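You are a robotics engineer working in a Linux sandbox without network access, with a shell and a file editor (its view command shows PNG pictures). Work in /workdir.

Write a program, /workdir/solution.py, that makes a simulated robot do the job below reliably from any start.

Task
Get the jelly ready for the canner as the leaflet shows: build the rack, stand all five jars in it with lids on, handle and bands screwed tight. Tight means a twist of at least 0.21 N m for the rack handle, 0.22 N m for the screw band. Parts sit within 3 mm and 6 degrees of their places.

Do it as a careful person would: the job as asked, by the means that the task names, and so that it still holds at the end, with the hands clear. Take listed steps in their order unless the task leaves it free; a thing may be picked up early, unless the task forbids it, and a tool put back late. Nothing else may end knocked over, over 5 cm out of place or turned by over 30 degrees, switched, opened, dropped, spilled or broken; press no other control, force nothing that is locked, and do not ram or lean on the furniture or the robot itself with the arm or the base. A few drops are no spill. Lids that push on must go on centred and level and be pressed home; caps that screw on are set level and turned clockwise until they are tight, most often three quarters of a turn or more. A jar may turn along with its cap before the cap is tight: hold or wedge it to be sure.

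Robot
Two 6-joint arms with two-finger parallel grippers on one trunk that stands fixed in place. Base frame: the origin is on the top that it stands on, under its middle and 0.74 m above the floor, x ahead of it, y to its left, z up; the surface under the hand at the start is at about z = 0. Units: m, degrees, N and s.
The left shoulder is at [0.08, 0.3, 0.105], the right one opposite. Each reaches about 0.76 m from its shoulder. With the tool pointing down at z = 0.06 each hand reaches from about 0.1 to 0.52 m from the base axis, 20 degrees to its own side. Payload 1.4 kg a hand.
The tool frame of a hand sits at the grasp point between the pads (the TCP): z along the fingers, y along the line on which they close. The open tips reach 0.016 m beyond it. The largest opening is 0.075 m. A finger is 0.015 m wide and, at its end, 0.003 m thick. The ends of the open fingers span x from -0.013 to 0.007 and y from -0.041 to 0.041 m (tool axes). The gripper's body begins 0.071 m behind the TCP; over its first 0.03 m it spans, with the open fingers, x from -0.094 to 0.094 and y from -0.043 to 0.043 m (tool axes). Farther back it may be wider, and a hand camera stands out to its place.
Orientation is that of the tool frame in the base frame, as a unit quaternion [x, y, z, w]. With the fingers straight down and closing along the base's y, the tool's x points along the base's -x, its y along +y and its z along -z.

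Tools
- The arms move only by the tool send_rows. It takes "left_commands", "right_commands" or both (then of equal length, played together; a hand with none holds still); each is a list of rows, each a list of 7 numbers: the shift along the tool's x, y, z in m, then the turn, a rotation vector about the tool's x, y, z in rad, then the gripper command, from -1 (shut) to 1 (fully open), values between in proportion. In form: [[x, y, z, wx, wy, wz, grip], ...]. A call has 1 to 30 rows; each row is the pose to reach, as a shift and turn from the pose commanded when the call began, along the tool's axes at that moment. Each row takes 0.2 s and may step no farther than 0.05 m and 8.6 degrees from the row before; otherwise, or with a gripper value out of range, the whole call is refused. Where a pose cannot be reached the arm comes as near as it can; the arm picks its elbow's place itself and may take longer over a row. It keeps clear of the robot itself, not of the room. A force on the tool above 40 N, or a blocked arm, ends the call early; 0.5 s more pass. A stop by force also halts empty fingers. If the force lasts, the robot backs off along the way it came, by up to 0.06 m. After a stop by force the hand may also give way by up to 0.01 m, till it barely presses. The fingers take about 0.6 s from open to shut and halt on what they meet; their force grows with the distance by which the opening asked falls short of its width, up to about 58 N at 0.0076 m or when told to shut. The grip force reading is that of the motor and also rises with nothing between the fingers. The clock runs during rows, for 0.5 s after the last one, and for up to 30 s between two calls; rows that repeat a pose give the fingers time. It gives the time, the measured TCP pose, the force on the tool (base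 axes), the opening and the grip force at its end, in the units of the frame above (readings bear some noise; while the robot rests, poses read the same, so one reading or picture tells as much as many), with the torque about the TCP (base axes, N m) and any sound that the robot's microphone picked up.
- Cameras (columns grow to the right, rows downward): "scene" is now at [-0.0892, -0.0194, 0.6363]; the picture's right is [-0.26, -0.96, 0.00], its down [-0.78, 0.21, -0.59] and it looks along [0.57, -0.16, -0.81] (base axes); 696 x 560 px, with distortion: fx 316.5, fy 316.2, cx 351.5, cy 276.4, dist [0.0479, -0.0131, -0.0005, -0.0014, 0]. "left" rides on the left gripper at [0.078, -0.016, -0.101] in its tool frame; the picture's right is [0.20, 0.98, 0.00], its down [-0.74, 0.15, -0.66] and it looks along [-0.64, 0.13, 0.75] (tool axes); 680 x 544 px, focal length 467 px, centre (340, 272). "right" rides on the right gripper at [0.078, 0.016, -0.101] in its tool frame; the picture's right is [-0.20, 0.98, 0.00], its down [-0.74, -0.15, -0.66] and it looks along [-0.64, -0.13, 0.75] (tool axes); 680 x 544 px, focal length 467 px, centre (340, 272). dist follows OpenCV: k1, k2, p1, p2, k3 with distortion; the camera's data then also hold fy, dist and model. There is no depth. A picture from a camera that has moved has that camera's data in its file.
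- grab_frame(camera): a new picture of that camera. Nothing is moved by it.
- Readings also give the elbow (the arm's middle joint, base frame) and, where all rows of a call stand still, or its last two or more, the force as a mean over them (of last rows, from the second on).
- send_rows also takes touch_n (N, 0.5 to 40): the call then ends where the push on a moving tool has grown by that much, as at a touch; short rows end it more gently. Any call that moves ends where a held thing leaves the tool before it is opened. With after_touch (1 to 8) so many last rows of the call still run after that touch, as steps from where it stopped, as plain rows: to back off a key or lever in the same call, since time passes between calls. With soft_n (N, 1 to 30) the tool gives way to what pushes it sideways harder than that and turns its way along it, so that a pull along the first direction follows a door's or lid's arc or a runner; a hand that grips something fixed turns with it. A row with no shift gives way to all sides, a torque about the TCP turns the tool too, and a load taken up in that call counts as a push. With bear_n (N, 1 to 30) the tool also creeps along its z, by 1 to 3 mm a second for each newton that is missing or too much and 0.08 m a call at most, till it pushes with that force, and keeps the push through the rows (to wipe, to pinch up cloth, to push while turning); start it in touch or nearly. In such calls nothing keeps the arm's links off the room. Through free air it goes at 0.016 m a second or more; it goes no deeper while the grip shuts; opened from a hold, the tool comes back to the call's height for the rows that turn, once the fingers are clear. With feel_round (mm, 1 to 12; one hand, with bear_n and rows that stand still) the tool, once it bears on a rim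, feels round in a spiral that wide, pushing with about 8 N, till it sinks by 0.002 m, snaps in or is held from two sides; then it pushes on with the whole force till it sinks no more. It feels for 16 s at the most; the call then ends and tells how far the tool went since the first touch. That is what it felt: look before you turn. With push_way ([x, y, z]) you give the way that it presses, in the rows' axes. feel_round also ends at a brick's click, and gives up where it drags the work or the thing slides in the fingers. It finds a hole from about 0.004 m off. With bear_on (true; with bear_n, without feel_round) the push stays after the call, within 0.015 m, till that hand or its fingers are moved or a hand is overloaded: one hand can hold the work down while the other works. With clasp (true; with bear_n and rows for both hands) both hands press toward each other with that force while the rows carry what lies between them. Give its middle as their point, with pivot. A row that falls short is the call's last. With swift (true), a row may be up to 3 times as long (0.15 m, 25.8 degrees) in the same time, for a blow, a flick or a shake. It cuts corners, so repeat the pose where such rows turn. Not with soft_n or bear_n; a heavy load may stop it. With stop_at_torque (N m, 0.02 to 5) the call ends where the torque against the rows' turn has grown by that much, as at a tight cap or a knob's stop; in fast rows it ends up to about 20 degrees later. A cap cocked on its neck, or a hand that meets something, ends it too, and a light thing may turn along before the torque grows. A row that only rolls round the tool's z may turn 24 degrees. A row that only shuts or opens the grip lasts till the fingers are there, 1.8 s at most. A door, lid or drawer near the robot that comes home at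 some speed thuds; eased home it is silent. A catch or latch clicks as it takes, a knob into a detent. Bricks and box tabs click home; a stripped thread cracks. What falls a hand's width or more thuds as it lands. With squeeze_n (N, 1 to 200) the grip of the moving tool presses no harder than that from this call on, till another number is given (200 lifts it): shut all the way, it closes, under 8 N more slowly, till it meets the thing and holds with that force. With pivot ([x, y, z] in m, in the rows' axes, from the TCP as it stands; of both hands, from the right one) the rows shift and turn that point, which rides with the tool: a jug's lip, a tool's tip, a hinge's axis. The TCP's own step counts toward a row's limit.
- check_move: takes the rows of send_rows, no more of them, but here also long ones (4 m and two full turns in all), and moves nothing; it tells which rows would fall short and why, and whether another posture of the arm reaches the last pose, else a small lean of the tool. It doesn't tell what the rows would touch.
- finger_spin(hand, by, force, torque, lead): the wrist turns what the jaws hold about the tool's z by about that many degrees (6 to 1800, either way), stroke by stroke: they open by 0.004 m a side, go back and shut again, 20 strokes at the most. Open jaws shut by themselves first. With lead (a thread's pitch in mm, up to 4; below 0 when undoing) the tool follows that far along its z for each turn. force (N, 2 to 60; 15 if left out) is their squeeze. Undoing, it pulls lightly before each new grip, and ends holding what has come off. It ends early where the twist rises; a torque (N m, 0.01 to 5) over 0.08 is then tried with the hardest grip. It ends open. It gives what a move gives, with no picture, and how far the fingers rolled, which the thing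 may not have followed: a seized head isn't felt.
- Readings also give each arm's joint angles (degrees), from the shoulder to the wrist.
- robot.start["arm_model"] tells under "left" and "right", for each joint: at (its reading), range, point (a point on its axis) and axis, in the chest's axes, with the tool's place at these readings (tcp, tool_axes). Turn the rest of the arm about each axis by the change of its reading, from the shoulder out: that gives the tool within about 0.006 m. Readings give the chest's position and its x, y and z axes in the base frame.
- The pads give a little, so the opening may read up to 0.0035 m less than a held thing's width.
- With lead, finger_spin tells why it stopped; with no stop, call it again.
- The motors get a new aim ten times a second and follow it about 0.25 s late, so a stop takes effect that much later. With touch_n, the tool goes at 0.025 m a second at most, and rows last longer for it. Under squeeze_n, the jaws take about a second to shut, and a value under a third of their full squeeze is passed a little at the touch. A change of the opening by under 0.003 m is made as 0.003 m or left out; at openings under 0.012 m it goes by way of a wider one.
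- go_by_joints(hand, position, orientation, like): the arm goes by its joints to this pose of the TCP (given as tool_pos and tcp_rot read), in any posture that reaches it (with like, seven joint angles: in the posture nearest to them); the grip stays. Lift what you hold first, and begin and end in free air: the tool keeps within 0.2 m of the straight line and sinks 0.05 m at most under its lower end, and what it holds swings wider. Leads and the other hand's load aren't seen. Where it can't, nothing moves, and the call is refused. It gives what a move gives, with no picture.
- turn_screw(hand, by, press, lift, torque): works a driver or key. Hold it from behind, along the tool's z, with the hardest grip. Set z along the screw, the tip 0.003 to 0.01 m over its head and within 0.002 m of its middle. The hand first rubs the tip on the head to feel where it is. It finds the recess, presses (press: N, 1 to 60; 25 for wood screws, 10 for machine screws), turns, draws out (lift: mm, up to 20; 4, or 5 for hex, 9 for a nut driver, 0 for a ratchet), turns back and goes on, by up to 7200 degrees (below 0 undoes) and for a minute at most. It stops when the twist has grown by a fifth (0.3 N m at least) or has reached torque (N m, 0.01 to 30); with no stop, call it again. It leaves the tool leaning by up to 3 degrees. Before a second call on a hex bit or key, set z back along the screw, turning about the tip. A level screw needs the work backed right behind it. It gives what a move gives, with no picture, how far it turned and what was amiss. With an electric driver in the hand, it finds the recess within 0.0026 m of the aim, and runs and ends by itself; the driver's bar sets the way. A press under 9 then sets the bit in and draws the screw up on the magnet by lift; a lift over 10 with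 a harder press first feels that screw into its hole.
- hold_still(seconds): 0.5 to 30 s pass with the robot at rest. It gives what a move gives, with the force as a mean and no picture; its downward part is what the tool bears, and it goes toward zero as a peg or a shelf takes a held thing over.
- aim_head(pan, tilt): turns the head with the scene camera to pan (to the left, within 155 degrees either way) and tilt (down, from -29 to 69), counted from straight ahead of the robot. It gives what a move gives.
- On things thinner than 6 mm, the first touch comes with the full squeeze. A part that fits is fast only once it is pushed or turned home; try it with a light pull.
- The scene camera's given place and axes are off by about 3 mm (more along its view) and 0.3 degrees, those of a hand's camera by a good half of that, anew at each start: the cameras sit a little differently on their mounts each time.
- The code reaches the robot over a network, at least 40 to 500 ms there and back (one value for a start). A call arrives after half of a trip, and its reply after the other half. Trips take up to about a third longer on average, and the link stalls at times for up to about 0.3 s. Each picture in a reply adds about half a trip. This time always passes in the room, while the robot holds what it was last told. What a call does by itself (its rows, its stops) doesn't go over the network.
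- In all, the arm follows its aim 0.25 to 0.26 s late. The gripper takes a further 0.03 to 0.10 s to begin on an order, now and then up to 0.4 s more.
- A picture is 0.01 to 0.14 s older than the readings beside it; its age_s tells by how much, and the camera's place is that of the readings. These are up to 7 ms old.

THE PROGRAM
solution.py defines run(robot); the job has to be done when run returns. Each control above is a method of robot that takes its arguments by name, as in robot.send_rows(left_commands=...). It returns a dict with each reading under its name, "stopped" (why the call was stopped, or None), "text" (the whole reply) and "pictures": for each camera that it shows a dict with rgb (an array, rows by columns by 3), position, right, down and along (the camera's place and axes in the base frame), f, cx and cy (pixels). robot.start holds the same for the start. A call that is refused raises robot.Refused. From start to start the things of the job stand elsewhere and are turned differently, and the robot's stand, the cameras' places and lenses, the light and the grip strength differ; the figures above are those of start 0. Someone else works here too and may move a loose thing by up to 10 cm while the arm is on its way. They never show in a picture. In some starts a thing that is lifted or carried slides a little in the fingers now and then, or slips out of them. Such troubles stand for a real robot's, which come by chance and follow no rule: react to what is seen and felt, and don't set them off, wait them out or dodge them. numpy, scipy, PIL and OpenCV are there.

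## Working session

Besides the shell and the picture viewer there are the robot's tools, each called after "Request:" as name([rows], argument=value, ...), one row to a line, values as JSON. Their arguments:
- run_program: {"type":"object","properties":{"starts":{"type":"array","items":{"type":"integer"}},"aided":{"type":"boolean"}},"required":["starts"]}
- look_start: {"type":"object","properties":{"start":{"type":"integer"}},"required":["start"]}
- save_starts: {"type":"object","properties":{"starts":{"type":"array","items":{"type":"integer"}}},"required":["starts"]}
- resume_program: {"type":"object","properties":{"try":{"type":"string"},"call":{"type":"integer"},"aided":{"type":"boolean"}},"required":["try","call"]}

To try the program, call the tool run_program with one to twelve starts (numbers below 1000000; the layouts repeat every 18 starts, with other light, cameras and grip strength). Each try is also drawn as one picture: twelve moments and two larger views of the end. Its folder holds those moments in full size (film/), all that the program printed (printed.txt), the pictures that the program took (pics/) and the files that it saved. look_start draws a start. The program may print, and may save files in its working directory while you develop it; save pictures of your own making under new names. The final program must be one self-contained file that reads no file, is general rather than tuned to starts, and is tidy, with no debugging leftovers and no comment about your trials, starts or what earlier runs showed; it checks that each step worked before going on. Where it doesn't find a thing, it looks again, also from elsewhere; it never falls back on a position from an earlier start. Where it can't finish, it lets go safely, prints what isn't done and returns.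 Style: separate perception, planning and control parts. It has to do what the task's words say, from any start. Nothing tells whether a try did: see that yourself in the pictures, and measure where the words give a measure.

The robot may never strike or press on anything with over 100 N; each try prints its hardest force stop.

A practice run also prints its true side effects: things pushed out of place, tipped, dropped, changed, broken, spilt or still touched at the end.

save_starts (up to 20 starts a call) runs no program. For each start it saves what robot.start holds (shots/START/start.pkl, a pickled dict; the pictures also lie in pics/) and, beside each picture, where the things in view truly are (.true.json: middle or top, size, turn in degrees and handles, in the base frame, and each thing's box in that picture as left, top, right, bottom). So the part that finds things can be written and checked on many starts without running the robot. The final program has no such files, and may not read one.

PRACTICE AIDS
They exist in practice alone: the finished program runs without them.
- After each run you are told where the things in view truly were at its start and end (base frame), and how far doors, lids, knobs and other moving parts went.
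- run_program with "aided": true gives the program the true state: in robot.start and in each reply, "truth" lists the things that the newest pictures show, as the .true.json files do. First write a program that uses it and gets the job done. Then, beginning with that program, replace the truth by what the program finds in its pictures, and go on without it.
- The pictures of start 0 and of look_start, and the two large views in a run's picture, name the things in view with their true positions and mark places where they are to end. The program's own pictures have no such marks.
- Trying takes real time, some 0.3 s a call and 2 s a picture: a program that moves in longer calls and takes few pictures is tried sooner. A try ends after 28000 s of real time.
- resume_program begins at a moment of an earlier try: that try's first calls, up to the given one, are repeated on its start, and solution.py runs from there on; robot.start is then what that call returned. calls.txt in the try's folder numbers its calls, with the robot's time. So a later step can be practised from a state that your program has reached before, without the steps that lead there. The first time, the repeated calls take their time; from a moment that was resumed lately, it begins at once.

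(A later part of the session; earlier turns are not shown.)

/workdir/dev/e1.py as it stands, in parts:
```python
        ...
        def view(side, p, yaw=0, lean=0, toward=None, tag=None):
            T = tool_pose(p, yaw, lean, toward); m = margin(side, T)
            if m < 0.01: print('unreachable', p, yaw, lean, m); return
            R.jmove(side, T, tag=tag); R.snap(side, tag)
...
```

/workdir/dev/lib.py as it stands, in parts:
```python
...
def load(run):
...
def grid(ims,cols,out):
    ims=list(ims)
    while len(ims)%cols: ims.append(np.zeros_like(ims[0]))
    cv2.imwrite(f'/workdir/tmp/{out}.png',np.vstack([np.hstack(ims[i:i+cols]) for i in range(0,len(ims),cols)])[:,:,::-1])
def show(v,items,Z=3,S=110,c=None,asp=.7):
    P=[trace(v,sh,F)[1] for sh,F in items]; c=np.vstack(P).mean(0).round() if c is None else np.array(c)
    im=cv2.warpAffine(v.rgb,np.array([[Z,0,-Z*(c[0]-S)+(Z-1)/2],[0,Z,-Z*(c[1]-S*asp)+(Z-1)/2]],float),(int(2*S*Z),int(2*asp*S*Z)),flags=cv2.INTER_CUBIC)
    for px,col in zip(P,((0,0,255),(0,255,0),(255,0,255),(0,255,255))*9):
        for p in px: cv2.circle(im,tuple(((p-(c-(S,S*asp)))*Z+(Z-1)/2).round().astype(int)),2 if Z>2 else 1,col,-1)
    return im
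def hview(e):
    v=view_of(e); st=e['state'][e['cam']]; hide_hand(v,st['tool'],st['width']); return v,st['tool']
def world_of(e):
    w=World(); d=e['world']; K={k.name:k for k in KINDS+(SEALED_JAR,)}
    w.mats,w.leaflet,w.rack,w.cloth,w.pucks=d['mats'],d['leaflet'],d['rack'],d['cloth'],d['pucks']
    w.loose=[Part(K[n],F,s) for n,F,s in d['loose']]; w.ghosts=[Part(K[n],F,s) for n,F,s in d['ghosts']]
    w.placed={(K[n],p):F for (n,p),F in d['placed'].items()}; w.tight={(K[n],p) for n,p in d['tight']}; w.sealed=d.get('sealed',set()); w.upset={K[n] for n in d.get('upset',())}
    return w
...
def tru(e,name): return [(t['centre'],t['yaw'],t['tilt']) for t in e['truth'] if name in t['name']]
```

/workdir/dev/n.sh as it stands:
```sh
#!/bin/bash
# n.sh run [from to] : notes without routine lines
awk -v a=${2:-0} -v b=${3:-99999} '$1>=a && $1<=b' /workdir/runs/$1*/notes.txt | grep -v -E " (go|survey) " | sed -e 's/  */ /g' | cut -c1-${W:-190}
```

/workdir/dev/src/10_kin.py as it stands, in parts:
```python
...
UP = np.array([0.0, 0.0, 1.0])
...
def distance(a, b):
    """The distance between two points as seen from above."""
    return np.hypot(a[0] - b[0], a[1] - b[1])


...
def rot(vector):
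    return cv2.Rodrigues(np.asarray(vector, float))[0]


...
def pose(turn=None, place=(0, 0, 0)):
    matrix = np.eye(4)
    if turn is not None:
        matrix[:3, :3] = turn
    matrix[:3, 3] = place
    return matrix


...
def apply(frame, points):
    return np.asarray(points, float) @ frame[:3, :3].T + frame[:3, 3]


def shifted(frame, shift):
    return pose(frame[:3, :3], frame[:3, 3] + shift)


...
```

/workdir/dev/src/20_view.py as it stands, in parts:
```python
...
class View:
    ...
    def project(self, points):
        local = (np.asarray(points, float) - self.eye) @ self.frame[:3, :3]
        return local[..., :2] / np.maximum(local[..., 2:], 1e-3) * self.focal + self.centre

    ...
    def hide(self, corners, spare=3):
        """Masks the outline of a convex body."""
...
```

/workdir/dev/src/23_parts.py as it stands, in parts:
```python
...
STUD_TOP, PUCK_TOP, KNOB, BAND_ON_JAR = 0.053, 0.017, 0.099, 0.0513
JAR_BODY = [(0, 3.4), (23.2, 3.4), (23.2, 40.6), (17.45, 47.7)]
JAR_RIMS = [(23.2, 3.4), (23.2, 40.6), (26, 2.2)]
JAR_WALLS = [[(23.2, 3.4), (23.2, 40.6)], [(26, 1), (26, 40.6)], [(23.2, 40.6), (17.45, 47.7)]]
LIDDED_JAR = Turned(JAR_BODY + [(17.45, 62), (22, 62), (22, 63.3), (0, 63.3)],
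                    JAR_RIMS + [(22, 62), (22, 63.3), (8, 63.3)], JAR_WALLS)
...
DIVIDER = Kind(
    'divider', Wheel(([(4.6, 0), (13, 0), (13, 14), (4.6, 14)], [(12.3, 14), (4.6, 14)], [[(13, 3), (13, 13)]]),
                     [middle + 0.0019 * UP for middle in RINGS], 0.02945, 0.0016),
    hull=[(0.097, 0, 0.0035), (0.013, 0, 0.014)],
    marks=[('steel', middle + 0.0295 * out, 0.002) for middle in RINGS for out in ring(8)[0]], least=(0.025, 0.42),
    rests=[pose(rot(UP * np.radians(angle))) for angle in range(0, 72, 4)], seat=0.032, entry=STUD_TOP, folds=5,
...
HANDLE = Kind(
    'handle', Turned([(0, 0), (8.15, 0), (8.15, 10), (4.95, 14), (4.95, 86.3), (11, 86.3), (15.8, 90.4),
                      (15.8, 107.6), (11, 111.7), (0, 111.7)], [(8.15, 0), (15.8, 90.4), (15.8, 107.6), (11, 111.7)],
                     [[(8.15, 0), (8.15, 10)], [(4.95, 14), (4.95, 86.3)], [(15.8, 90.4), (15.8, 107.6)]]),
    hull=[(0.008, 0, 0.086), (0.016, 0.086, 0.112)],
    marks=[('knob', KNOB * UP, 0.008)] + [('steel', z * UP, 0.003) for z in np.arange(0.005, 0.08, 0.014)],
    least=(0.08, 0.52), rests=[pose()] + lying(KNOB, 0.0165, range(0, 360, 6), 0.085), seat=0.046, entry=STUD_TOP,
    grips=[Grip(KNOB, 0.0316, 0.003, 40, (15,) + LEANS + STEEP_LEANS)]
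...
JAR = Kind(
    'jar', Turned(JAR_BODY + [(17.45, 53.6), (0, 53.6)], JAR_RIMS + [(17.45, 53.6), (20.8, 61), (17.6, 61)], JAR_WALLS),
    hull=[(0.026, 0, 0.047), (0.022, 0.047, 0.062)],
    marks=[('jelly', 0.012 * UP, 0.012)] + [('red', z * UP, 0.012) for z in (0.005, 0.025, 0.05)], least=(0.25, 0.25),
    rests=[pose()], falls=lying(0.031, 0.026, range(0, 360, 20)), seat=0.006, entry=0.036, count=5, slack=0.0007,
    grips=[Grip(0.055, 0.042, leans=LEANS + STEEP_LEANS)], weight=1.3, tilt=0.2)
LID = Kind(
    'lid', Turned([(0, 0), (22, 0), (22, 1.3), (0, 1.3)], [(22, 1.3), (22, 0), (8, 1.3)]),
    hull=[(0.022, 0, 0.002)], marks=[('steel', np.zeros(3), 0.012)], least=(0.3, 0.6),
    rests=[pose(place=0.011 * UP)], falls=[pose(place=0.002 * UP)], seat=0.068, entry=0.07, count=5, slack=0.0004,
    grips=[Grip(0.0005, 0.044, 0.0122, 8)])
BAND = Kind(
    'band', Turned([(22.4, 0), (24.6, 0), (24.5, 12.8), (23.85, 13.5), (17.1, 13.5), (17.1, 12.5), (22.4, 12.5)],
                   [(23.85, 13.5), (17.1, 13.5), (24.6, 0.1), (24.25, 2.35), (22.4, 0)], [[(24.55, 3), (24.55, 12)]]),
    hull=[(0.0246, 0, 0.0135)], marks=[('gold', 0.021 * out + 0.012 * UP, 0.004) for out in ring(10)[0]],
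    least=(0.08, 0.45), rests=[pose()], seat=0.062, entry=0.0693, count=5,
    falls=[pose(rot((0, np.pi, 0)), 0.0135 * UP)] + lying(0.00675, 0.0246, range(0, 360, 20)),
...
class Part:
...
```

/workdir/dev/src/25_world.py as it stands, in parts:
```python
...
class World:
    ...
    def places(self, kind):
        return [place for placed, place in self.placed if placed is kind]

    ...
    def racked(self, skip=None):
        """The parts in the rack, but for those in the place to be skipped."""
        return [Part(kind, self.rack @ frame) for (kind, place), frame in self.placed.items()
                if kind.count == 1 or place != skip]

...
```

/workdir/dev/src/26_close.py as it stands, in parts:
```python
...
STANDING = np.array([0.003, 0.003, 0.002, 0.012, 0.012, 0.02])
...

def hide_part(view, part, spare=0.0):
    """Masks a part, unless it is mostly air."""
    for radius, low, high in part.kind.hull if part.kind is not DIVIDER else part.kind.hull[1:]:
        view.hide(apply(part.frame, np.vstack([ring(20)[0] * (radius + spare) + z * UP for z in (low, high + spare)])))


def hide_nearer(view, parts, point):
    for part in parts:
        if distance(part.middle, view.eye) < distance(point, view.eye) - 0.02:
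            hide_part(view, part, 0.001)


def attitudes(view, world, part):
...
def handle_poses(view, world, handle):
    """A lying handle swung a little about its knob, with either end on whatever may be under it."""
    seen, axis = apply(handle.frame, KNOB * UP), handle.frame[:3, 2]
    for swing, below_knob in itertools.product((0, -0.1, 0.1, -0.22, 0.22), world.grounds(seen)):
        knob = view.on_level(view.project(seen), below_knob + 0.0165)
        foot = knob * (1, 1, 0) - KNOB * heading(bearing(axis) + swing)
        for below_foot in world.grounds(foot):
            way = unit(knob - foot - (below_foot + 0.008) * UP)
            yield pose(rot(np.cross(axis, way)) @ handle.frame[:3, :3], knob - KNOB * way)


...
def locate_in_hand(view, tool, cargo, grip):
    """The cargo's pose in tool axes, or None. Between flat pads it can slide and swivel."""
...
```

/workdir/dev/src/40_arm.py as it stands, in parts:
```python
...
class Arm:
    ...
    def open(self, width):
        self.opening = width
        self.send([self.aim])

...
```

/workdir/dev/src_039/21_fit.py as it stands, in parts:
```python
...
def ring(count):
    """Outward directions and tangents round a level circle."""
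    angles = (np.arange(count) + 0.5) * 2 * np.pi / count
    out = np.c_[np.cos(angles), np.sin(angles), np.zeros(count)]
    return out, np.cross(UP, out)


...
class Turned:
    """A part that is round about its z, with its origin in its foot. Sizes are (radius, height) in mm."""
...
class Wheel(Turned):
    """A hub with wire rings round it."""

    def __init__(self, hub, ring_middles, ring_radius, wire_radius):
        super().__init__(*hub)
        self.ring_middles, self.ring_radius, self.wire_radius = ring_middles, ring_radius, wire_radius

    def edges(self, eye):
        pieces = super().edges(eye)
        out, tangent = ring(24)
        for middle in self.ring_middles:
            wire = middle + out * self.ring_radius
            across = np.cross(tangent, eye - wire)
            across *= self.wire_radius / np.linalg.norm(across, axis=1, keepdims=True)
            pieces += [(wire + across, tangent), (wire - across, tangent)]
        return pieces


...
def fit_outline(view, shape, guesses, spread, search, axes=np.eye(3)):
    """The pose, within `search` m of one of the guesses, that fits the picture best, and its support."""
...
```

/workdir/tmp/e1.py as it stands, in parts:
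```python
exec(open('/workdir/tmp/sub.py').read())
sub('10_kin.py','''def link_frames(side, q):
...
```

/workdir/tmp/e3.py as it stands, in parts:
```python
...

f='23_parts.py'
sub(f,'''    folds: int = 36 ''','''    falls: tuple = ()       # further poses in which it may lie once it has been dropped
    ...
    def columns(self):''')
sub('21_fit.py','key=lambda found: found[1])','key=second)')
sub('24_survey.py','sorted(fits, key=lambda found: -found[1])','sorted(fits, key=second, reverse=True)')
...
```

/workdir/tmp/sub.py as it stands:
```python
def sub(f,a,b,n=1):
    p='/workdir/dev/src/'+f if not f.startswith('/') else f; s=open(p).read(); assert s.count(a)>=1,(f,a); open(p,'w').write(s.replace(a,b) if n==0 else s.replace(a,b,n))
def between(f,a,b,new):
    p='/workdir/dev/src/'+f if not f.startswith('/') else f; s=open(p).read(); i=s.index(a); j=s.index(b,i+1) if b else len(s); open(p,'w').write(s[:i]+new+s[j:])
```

View /workdir/tmp/o.png

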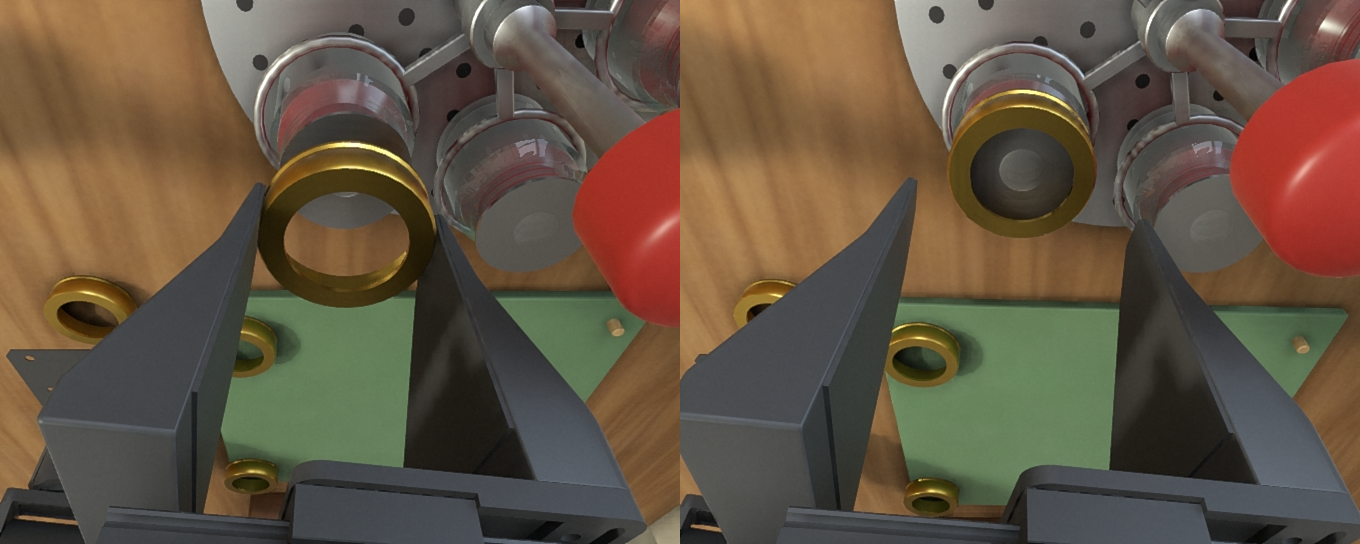

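```bash
cd /workdir; cat > tmp/e2.py <<'EOF'
exec(open('/workdir/tmp/sub.py').read())
sub('21_fit.py','"""A hub with wire rings round it."""','"""A turned part with level rings of round section: wires, or the rounded edges of a knob."""')
between('23_parts.py',"    'handle', Turned(","    hull=[(0.008","""    'handle', Wheel(([(0, 0), (8.15, 0), (8.15, 10), (4.95, 14), (4.95, 86.3), (11, 86.3), (14.4, 87.7), (15.8, 91.1),
                      (15.8, 106.9), (14.4, 110.3), (11, 111.7), (0, 111.7)], [(8.15, 0), (8.15, 10)],
                     [[(8.15, 0), (8.15, 10)], [(4.95, 14), (4.95, 86.3)], [(15.8, 91.1), (15.8, 106.9)]]),
                    [0.0911 * UP, 0.1069 * UP], 0.011, 0.0048),
""")
EOF
python3 tmp/e2.py; cat > tmp/a.py <<'EOF'
exec(open('/workdir/dev/lib.py').read())
import re
OLD=Turned([(0, 0), (8.15, 0), (8.15, 10), (4.95, 14), (4.95, 86.3), (11, 86.3), (15.8, 90.4),(15.8, 107.6), (11, 111.7), (0, 111.7)], [(8.15, 0), (15.8, 90.4), (15.8, 107.6), (11, 111.7)],[[(8.15, 0), (8.15, 10)], [(4.95, 14), (4.95, 86.3)], [(15.8, 90.4), (15.8, 107.6)]])
NEW=HANDLE.shape; ims=[]
for r in (18,19,21,27,28,32,35,48):
    log,P=load('039_start%d'%r); L=open(glob.glob('/workdir/runs/039_start%d/notes.txt'%r)[0]).read().split('\n')
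    out=[]; on=False; n=0
    for l in L:
        m=re.match(r'\s*\d+ #\d+ p(\d+) (.*)',l)
        if not m: continue
        k,t=int(m[1]),m[2]
        if t.startswith('SEATED handle'): on=True
        if t.startswith('HANDLE TIGHT'): break
        e=P[k] if k<len(P) else None
        if t.startswith('in hand handle') and e['state'][e['cam']]['cargo']:
            res=[]
            for sh in (OLD,NEW):
                HANDLE.shape=sh; v,tool=hview(e); F=e['state'][e['cam']]['cargo'][1]; got=[]
                note=lambda *a,**k: got.append(k)
                h=locate_in_hand(v,tool,Part(HANDLE,F),HANDLE.grips[0]); res.append('%.2f/%+.1f'%(got[-1]['fit'],np.degrees(got[-1]['moved'][4])))
            out.append('H '+'>'.join(res))
            if len(ims)<3 and h is not None and r in (18,27,35) and not n: ims.append(show(v,[(NEW,tool@h)],2,130,asp=1.1)); n=1
        if on and t.startswith('racked') and (HANDLE,0) in world_of(e).placed and len([o for o in out if o[0]=='R'])<4:
            w=world_of(e); res=[]
            for sh in (OLD,NEW):
                v,tool=hview(e); F=shifted(w.rack@w.placed[HANDLE,0],.004*UP); f,fit=fit_outline(v,sh,[F],STANDING,.007); res.append('%.2f/%.1f'%(fit,f[2,3]*1e3))
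            out.append('R '+'>'.join(res))
    print(r,' '.join(out))
grid(ims,3,'o')
EOF
python3 tmp/a.py
```

```text
18 H 0.42/-0.7>0.74/-0.5 H 0.42/-0.7>0.74/-0.5 H 0.52/+0.4>0.63/+0.9 H 0.52/+0.4>0.63/+0.9 H 0.56/-0.1>0.63/-0.1 H 0.56/-0.1>0.63/-0.1 H 0.51/-0.0>0.59/+0.3 H 0.51/-0.0>0.59/+0.3 H 0.61/-0.2>0.65/-0.7 H 0.53/-0.1>0.60/+0.2 H 0.53/-0.1>0.60/+0.2 H 0.64/+0.8>0.65/+0.1 R 0.59/51.5>0.65/50.3 R 0.61/51.1>0.68/50.4 R 0.62/50.8>0.68/50.2 R 0.62/50.3>0.65/49.6
19 H 0.72/-0.1>0.68/+2.5 H 0.76/+1.3>0.78/-0.2 H 0.62/-0.2>0.71/+0.2 H 0.62/-1.3>0.60/-1.0 R 0.61/50.8>0.65/49.9 R 0.63/51.0>0.67/50.2 R 0.63/50.3>0.69/49.4 R 0.63/50.1>0.62/50.0
21 
27 H 0.78/+3.1>0.85/+4.0 H 0.52/+9.5>0.74/+1.4 H 0.52/+9.5>0.74/+1.4 H 0.55/-11.8>0.61/-11.2 H 0.55/-11.8>0.61/-11.2 H 0.60/-0.1>0.72/+3.0 H 0.61/+4.7>0.63/+2.2 H 0.61/-4.8>0.67/-1.6 H 0.63/-0.0>0.69/+3.0 H 0.65/+4.4>0.66/+3.1 H 0.60/-4.4>0.63/-4.1 H 0.59/+0.0>0.71/+3.3 H 0.59/+0.0>0.71/+3.3 H 0.62/+4.3>0.64/+3.0 H 0.60/-4.3>0.69/-1.0 H 0.60/+0.0>0.68/+3.3 H 0.60/+0.0>0.68/+3.3 H 0.63/+4.0>0.67/+3.0 H 0.63/-1.3>0.73/-0.9 H 0.61/+0.3>0.74/+0.6 H 0.64/-0.4>0.68/-0.0 R 0.54/52.1>0.65/51.4 R 0.54/52.3>0.65/51.3 R 0.55/52.3>0.68/51.9 R 0.52/51.3>0.65/51.0
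28 H 0.49/-0.2>0.77/-0.3 H 0.49/-0.2>0.77/-0.3 H 0.54/+0.2>0.63/+0.2 H 0.54/+0.2>0.63/+0.2 H 0.63/-0.6>0.72/-0.4 R 0.53/50.3>0.69/49.1 R 0.55/50.4>0.68/49.2 R 0.55/50.0>0.67/48.6 R 0.51/49.5>0.62/49.4
32 H 0.68/+0.3>0.73/-0.4 H 0.69/-0.3>0.67/+0.2 R 0.57/50.2>0.68/50.2 R 0.61/49.9>0.67/50.4 R 0.57/49.5>0.66/50.4 R 0.62/48.8>0.68/50.0
35 H 0.64/+0.3>0.58/-0.5 H 0.73/+1.2>0.78/-2.4 H 0.59/-0.2>0.68/-0.0 H 0.59/-0.2>0.68/-0.0 H 0.61/+0.2>0.69/+0.5 H 0.62/-0.1>0.72/+0.3 H 0.66/-1.2>0.69/-1.2 R 0.51/49.2>0.66/49.6 R 0.61/48.9>0.65/49.7 R 0.58/48.4>0.65/49.2 R 0.51/48.5>0.60/49.4
48 H 0.52/+0.4>0.62/-4.2 H 0.52/+0.4>0.62/-4.2 H 0.66/-0.1>0.67/+0.1 H 0.65/+0.5>0.66/-0.0 R 0.65/50.1>0.69/49.5 R 0.67/49.3>0.63/49.7 R 0.66/48.9>0.63/49.5 R 0.63/49.1>0.66/48.2
```

View /workdir/tmp/o.png

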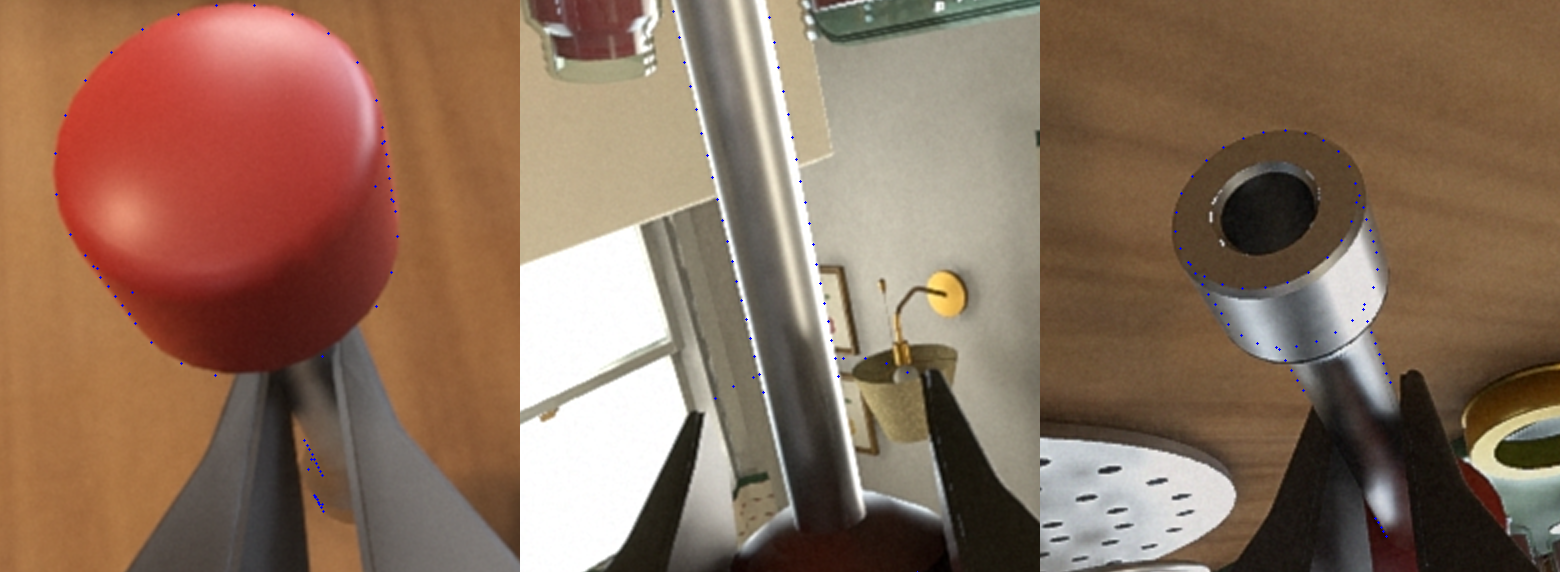

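```bash
cd /workdir; W=140 dev/n.sh 039_start27 | grep -A30 "HOP handle" | grep -v "go legs" | sed -n 12,34p; cat > tmp/a.py <<'EOF'
exec(open('/workdir/dev/lib.py').read())
import re
log,P=load('039_start27'); ks=[int(re.match(r'\s*\d+ #\d+ p(\d+)',l)[1]) for l in open('/workdir/runs/039_start27/notes.txt') if 'in hand handle' in l]
ks=sorted(set(ks))[2:8]; ims=[]; print(ks)
for k in ks:
    e=P[k]; v,tool=hview(e); F=e['state'][e['cam']]['cargo'][1]; h=locate_in_hand(v,tool,Part(HANDLE,F),HANDLE.grips[0])
    print(k,np.degrees(np.arctan2(h[0,2],-h[2,2])).round(1),h[:3,3]*1e3, apply(h,KNOB*UP)*1e3)
    ims.append(show(v,[(HANDLE.shape,tool@h)],5,42,c=v.project((tool@h)[:3,3]+.008*UP),asp=1.1))
grid(ims,3,'o')
EOF
python3 tmp/a.py
```

```text
 353 #185 p59 in hand handle fit=0.52 moved=(6.4 1.2 -9.4|-1.5 9.5 0.4)
 353 #185 p59 plate n=17 moved=(-1.2 2.1 2.0|-0.0 0.1 0.4)
 353 #185 p59 aim miss=(7.8 6.5 -0.0|4.7 -10.3 0.5)
 355 #187 p60 in hand handle fit=0.46 moved=(-1.2 0.0 4.1|-0.2 -3.1 0.1)
 355 #187 p60 in hand handle fit=0.55 moved=(-6.8 -1.0 7.2|1.3 -11.8 -0.3)
 355 #187 p60 rack fit=0.67 moved=(0.2 -0.4 1.0|0.1 0.2 0.2)
 355 #187 p60 aim miss=(-7.8 -4.4 0.0|-5.6 11.3 0.2)
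 358 #189 p61 in hand handle fit=0.60 moved=(0.2 -0.1 -0.6|0.2 -0.1 -0.0)
 358 #189 p61 plate n=18 moved=(-0.2 -0.1 2.2|0.3 0.0 0.0)
 358 #189 p61 aim miss=(-0.7 -0.1 -0.0|0.2 0.2 -0.1)
 366 #194 p61 trim n=5 miss=[-0.45 0.09]
 369 #195 p61 lowered sunk=-0.46 off=[0.20 -0.57] T[han -4,+1 z52 y-167 t3]
 372 #198 p62 in hand handle fit=0.61 moved=(8.0 1.5 -0.9|-0.7 4.7 0.1)
 372 #198 p62 plate n=22 moved=(-0.3 2.3 2.5|-0.3 0.3 -0.1)
 372 #198 p62 turned on foot=[-4.2 7.1 -0.2] T[han -2,+4 z52 y123 t3]
 378 #202 p63 in hand handle fit=0.61 moved=(-7.9 -1.4 0.8|0.7 -4.8 -0.1)
 378 #202 p63 rack fit=0.69 moved=(1.2 -2.1 1.7|0.1 0.2 0.0)
 378 #202 p63 aim miss=(-6.2 -5.9 0.0|-2.3 4.4 0.0)
 380 #204 p64 in hand handle fit=0.63 moved=(-0.1 -0.1 0.0|0.0 -0.0 -0.0)
 380 #204 p64 plate n=18 moved=(-0.6 0.2 2.4|0.2 0.0 0.1)
 380 #204 p64 aim miss=(-0.9 0.5 -0.0|0.1 0.2 0.0)
 383 #206 p64 trim n=2 miss=[-0.32 0.07]
 387 #207 p64 lowered sunk=-0.13 off=[0.66 0.39] T[han -3,+0 z52 y-169 t3]
[60, 61, 62, 63, 64, 65]
60 -8.3 [17.076 -0.539 98.171] [ 2.702 -0.643  0.221]
61 -10.7 [21.831  0.264 97.437] [ 3.509 -0.167  0.148]
62 -9.8 [22.019  0.5   96.519] [ 5.154  0.279 -1.033]
63 -10.8 [22.467  0.475 94.996] [ 3.93   0.134 -2.253]
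64 -10.5 [21.847  0.257 97.233] [ 3.724 -0.07  -0.093]
65 -10.6 [22.441  0.731 94.89 ] [ 4.15   0.007 -2.402]
```

View /workdir/tmp/o.png

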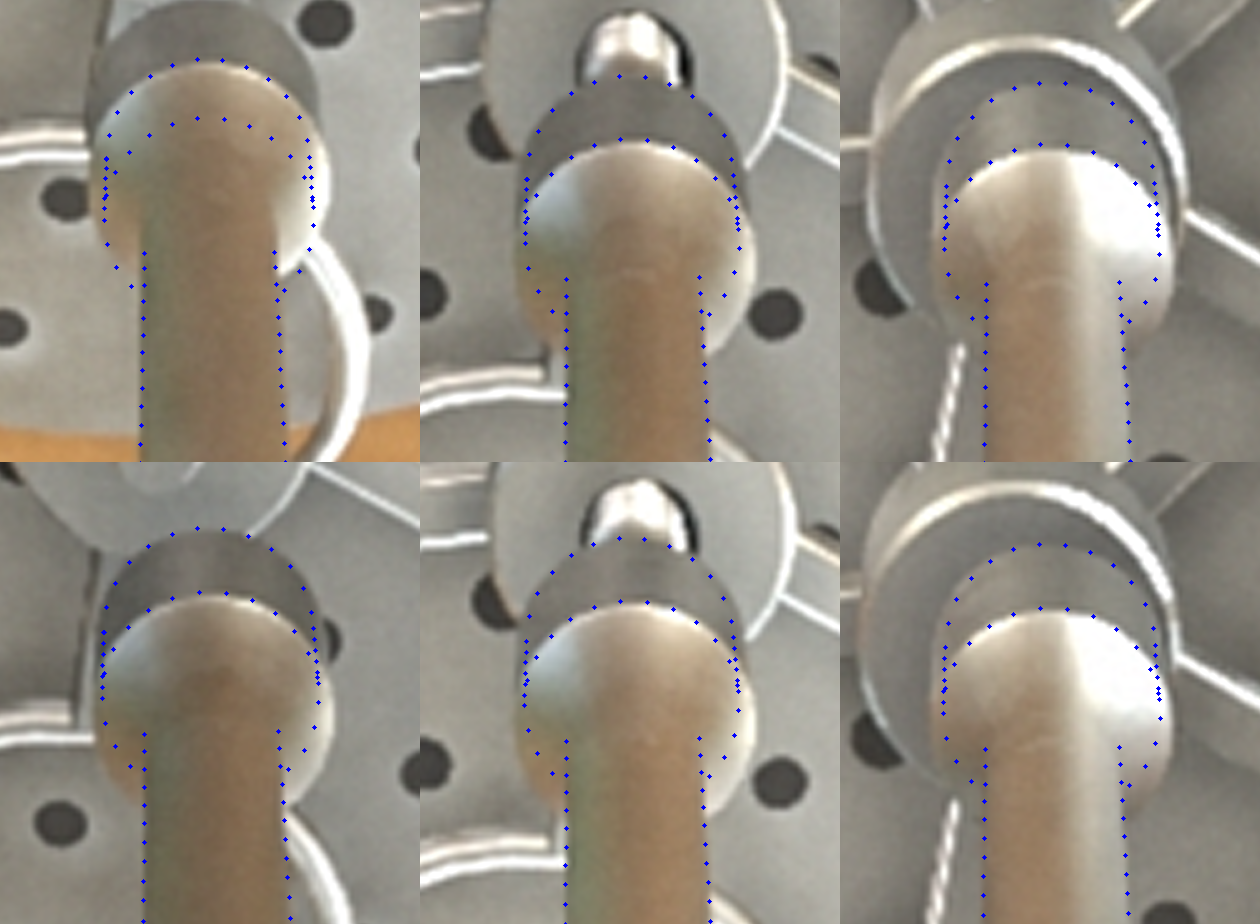

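```bash
cd /workdir; cat > tmp/a.py <<'EOF'
exec(open('/workdir/dev/lib.py').read())
import re
D=[]
for r in (18,19,27,28,32,35,48):
    log,P=load('039_start%d'%r); L=open('/workdir/runs/039_start%d/notes.txt'%r).read().split('\n')
    ks=sorted({int(re.match(r'\s*\d+ #\d+ p(\d+)',l)[1]) for l in L if 'in hand handle' in l})
    for k in ks[:1]+ks[-2:]:
        e=P[k]; v,tool=hview(e); c=e['state'][e['cam']]['cargo']
        if c: D.append((r,k,v,tool,c[1]))
def mk(rc,z0,z1,rr,kr=15.8):
    return Wheel(([(0, 0), (rc-z0, 0),(rc,z0), (rc, z1), (rr, z1+4), (rr, 86.3), (11, 86.3), (14.4, 87.7), (kr, 91.1),(kr, 106.9), (14.4, 110.3), (11, 111.7), (0, 111.7)], [(rc, z0), (rc, z1)],[[(rc, z0), (rc, z1)], [(rr, z1+4), (rr, 86.3)], [(kr, 91.1), (kr, 106.9)]]),[0.0911 * UP, 0.1069 * UP], (kr-4.8)/1000, 0.0048)
for a in [(8.15,0,10,4.95),(8.6,.7,12,5),(9,.7,11,5),(9,.7,12,5),(9,.7,13,5),(9,.7,14,5),(9.4,.7,12,5),(9,.7,12,5.2),(9,.7,12,5,16),(9,.7,12,5,16.3)]:
    sh=mk(*a); F=[]
    for r,k,v,tool,c in D:
        pads=apply(c,KNOB*UP)
        g=[tool @ pose(rot((0, an, 0)), pads) @ shifted(c, -pads) for an in (0,-.08,.08)]
        F.append(fit_outline(v,sh,g,(.003,.001,.003,.03,.08,.03),.005,tool[:3,:3])[1])
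    print(a,np.mean(F).round(3),np.min(F).round(2),flush=True)
EOF
python3 tmp/a.py
```

```text
(8.15, 0, 10, 4.95) 0.686 0.54
(8.6, 0.7, 12, 5) 0.714 0.54
(9, 0.7, 11, 5) 0.769 0.64
(9, 0.7, 12, 5) 0.756 0.64
(9, 0.7, 13, 5) 0.724 0.59
(9, 0.7, 14, 5) 0.703 0.59
(9.4, 0.7, 12, 5) 0.72 0.59
(9, 0.7, 12, 5.2) 0.691 0.59
(9, 0.7, 12, 5, 16) 0.755 0.63
(9, 0.7, 12, 5, 16.3) 0.739 0.49
```

```bash
cd /workdir; cat > tmp/e3.py <<'EOF'
exec(open('/workdir/tmp/sub.py').read())
between('23_parts.py',"    'handle', Wheel(","    marks=[('knob'","""    'handle', Wheel(([(0, 0), (8.3, 0), (9, 0.7), (9, 11.3), (5, 15.3), (5, 86.3), (11, 86.3), (14.4, 87.7),
                      (15.8, 91.1), (15.8, 106.9), (14.4, 110.3), (11, 111.7), (0, 111.7)], [(9, 0.7), (9, 11.3)],
                     [[(9, 0.7), (9, 11.3)], [(5, 15.3), (5, 86.3)], [(15.8, 91.1), (15.8, 106.9)]]),
                    [0.0911 * UP, 0.1069 * UP], 0.011, 0.0048),
    hull=[(0.009, 0, 0.086), (0.016, 0.086, 0.112)],
""")
sub('23_parts.py','range(0, 360, 6), 0.085)','range(0, 360, 6), 0.078)')
sub('26_close.py','(below_foot + 0.008)','(below_foot + 0.009)')
between('26_close.py','def hide_part','def hide_nearer','''def hide_part(view, part, spare=0.0):
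    """Masks a part, but for the openings in it."""
    out = ring(20)[0]
    if part.kind is BAND and not spare:
        for ways in zip(out, np.roll(out, 1, 0)):
            view.hide(apply(part.frame, [way * radius + z * UP for way in ways for radius, z in BAND_SECTION]), 2)
        return
    for radius, low, high in part.kind.hull if part.kind is not DIVIDER else part.kind.hull[1:]:
        view.hide(apply(part.frame, np.vstack([out * (radius + spare) + z * UP for z in (low, high + spare)])))


''')
sub('23_parts.py','JAR_BODY = ','BAND_SECTION = np.array([(22.4, 0), (24.6, 0), (24.6, 13.5), (17.1, 13.5)]) / 1000\nJAR_BODY = ')
EOF
python3 tmp/e3.py; cat > tmp/a.py <<'EOF'
exec(open('/workdir/dev/lib.py').read())
import re
GLASS=Turned(JAR_BODY + [(17.45, 62), (22, 62), (22, 63.3), (0, 63.3)], JAR_RIMS, JAR_WALLS)
ims=[]
for r in (18,19,27,28,32,35,48):
    log,P=load('039_start%d'%r); L=open('/workdir/runs/039_start%d/notes.txt'%r).read().split('\n')
    ks=sorted({int(re.match(r'\s*\d+ #\d+ p(\d+)',l)[1]) for l in L if 'in hand band' in l})
    for k in ks[:9:2]:
        if k>=len(P): continue
        e=P[k]; v,tool=hview(e); c=e['state'][e['cam']]['cargo']; w=world_of(e)
        h=locate_in_hand(v,tool,Part(BAND,c[1]),BAND.grips[0])
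        if h is None: continue
        B=tool@h; hide_part(v,Part(BAND,B))
        pl=min(w.places(JAR),key=lambda p:distance((w.rack@w.placed[JAR,p])[:3,3],B[:3,3])); J=w.rack@w.placed[JAR,pl]
        hide_nearer(v,w.racked(pl),J[:3,3])
        j1,f1=fit_outline(v,LIDDED_JAR,[J],STANDING,.007); j2,f2=fit_outline(v,GLASS,[J],STANDING,.007)
        l,f3=fit_outline(v,LID.shape,[j1@pose(place=.062*UP)],(.002,.002,.001,.03,.03,.03),.007)
        tl=min(tru(e,'flat'),key=lambda t:distance(t[0],B[:3,3]),default=None); tj=min(tru(e,'jelly'),key=lambda t:distance(t[0],B[:3,3]),default=None)
        print(r,k,'fits %.2f %.2f %.2f'%(f1,f2,f3),'glass-lidded',(1e3*(j2-j1)[:3,3]).round(1),'lid-glass',(1e3*(l[:3,3]-apply(j2,.062*UP))).round(1),'t%.0f'%np.degrees(np.arccos(l[2,2])),'true',tl and tj and ((1e3*np.subtract(tl[0],tj[0]))[:2].round(),tl[2]))
        if len(ims)<12 and k in ks[:3]: ims.append(show(v,[(GLASS,j2),(LID.shape,l)],2,100,asp=.9))
grid(ims,4,'o')
EOF
python3 tmp/a.py
```

```text
19 172 fits 0.65 0.64 0.76 glass-lidded [-0.1 -0.3 -1.2] lid-glass [0.  0.2 1.3] t0 true (array([-1., -1.]), 0)
19 174 fits 0.68 0.62 0.81 glass-lidded [-0.1 -0.2 -1. ] lid-glass [0.1 0.3 1. ] t1 true (array([ 0., -1.]), 0)
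19 176 fits 0.44 0.51 0.30 glass-lidded [ 0.4 -0.  -0. ] lid-glass [-0.6  0.   0. ] t0 true (array([-2.,  0.]), 3)
19 178 fits 0.43 0.54 0.24 glass-lidded [0.  0.  0.1] lid-glass [-0.3  1.2 -0.2] t0 true (array([-2.,  0.]), 3)
19 180 fits 0.40 0.45 0.32 glass-lidded [ 0.1 -0.   0. ] lid-glass [-0.2 -0.  -0. ] t0 true (array([-3., -1.]), 4)
28 128 fits 0.72 0.68 0.81 glass-lidded [ 0.   0.1 -0.4] lid-glass [-0.3  0.1  0.3] t1 true (array([-1.,  1.]), 0)
28 130 fits 0.44 0.55 0.33 glass-lidded [1.9 2.1 0. ] lid-glass [-2.  -1.5 -0. ] t0 true (array([-1., -1.]), 2)
28 132 fits 0.39 0.54 0.19 glass-lidded [-0. -0.  0.] lid-glass [0.2 1.  0.1] t0 true (array([-1., -1.]), 3)
28 134 fits 0.39 0.50 0.34 glass-lidded [-0.8 -0.7 -0.2] lid-glass [0.7 0.7 0.3] t0 true (array([-1., -1.]), 3)
28 136 fits 0.30 0.39 0.21 glass-lidded [ 0.3 -0.3  0.1] lid-glass [-0.   0.9 -0.1] t0 true (array([-2., -2.]), 5)
32 147 fits 0.65 0.65 0.73 glass-lidded [-0.2 -0.2  0.9] lid-glass [ 0.2 -0.  -0.8] t0 true (array([ 0., -1.]), 0)
32 167 fits 0.67 0.68 0.82 glass-lidded [-0.2 -0.2  0.4] lid-glass [-0.  -0.2 -0.3] t1 true (array([0., 0.]), 0)
35 215 fits 0.62 0.61 0.77 glass-lidded [-0.2  0.5  0.8] lid-glass [ 0.7 -0.6 -0.9] t0 true (array([1., 1.]), 0)
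35 217 fits 0.52 0.60 0.46 glass-lidded [ 0.  0. -0.] lid-glass [1.2 3.4 0.5] t0 true (array([1., 4.]), 5)
35 219 fits 0.54 0.61 0.48 glass-lidded [ 0.   0.  -0.1] lid-glass [1.3 3.2 0.6] t0 true (array([2., 5.]), 6)
35 221 fits 0.00 0.00 0.00 glass-lidded [0. 0. 0.] lid-glass [0. 0. 0.] t0 true (array([-2., -3.]), 5)
35 226 fits 0.52 0.57 0.32 glass-lidded [1.9 6.7 1.1] lid-glass [-1.4 -7.5 -1.1] t0 true (array([3., 7.]), 9)
48 119 fits 0.62 0.57 0.78 glass-lidded [-0.1  0.  -0. ] lid-glass [ 0.3 -0.2 -0. ] t0 true (array([0., 0.]), 0)
48 139 fits 0.46 0.56 0.60 glass-lidded [-0.1  0.3 -0.1] lid-glass [-0.7  2.9  0.7] t1 true (array([-1.,  2.]), 4)
48 160 fits 0.48 0.56 0.74 glass-lidded [0.1 0.  1.5] lid-glass [-0.4  0.2 -1.7] t0 true (array([-1.,  1.]), 0)
48 162 fits 0.60 0.61 0.72 glass-lidded [-0.1  0.1  0.8] lid-glass [ 0.5 -0.3 -1. ] t1 true (array([ 1., -1.]), 0)
48 164 fits 0.60 0.60 0.71 glass-lidded [-0.   0.   0.2] lid-glass [ 0.3 -0.4 -0.4] t1 true (array([1., 0.]), 0)
```

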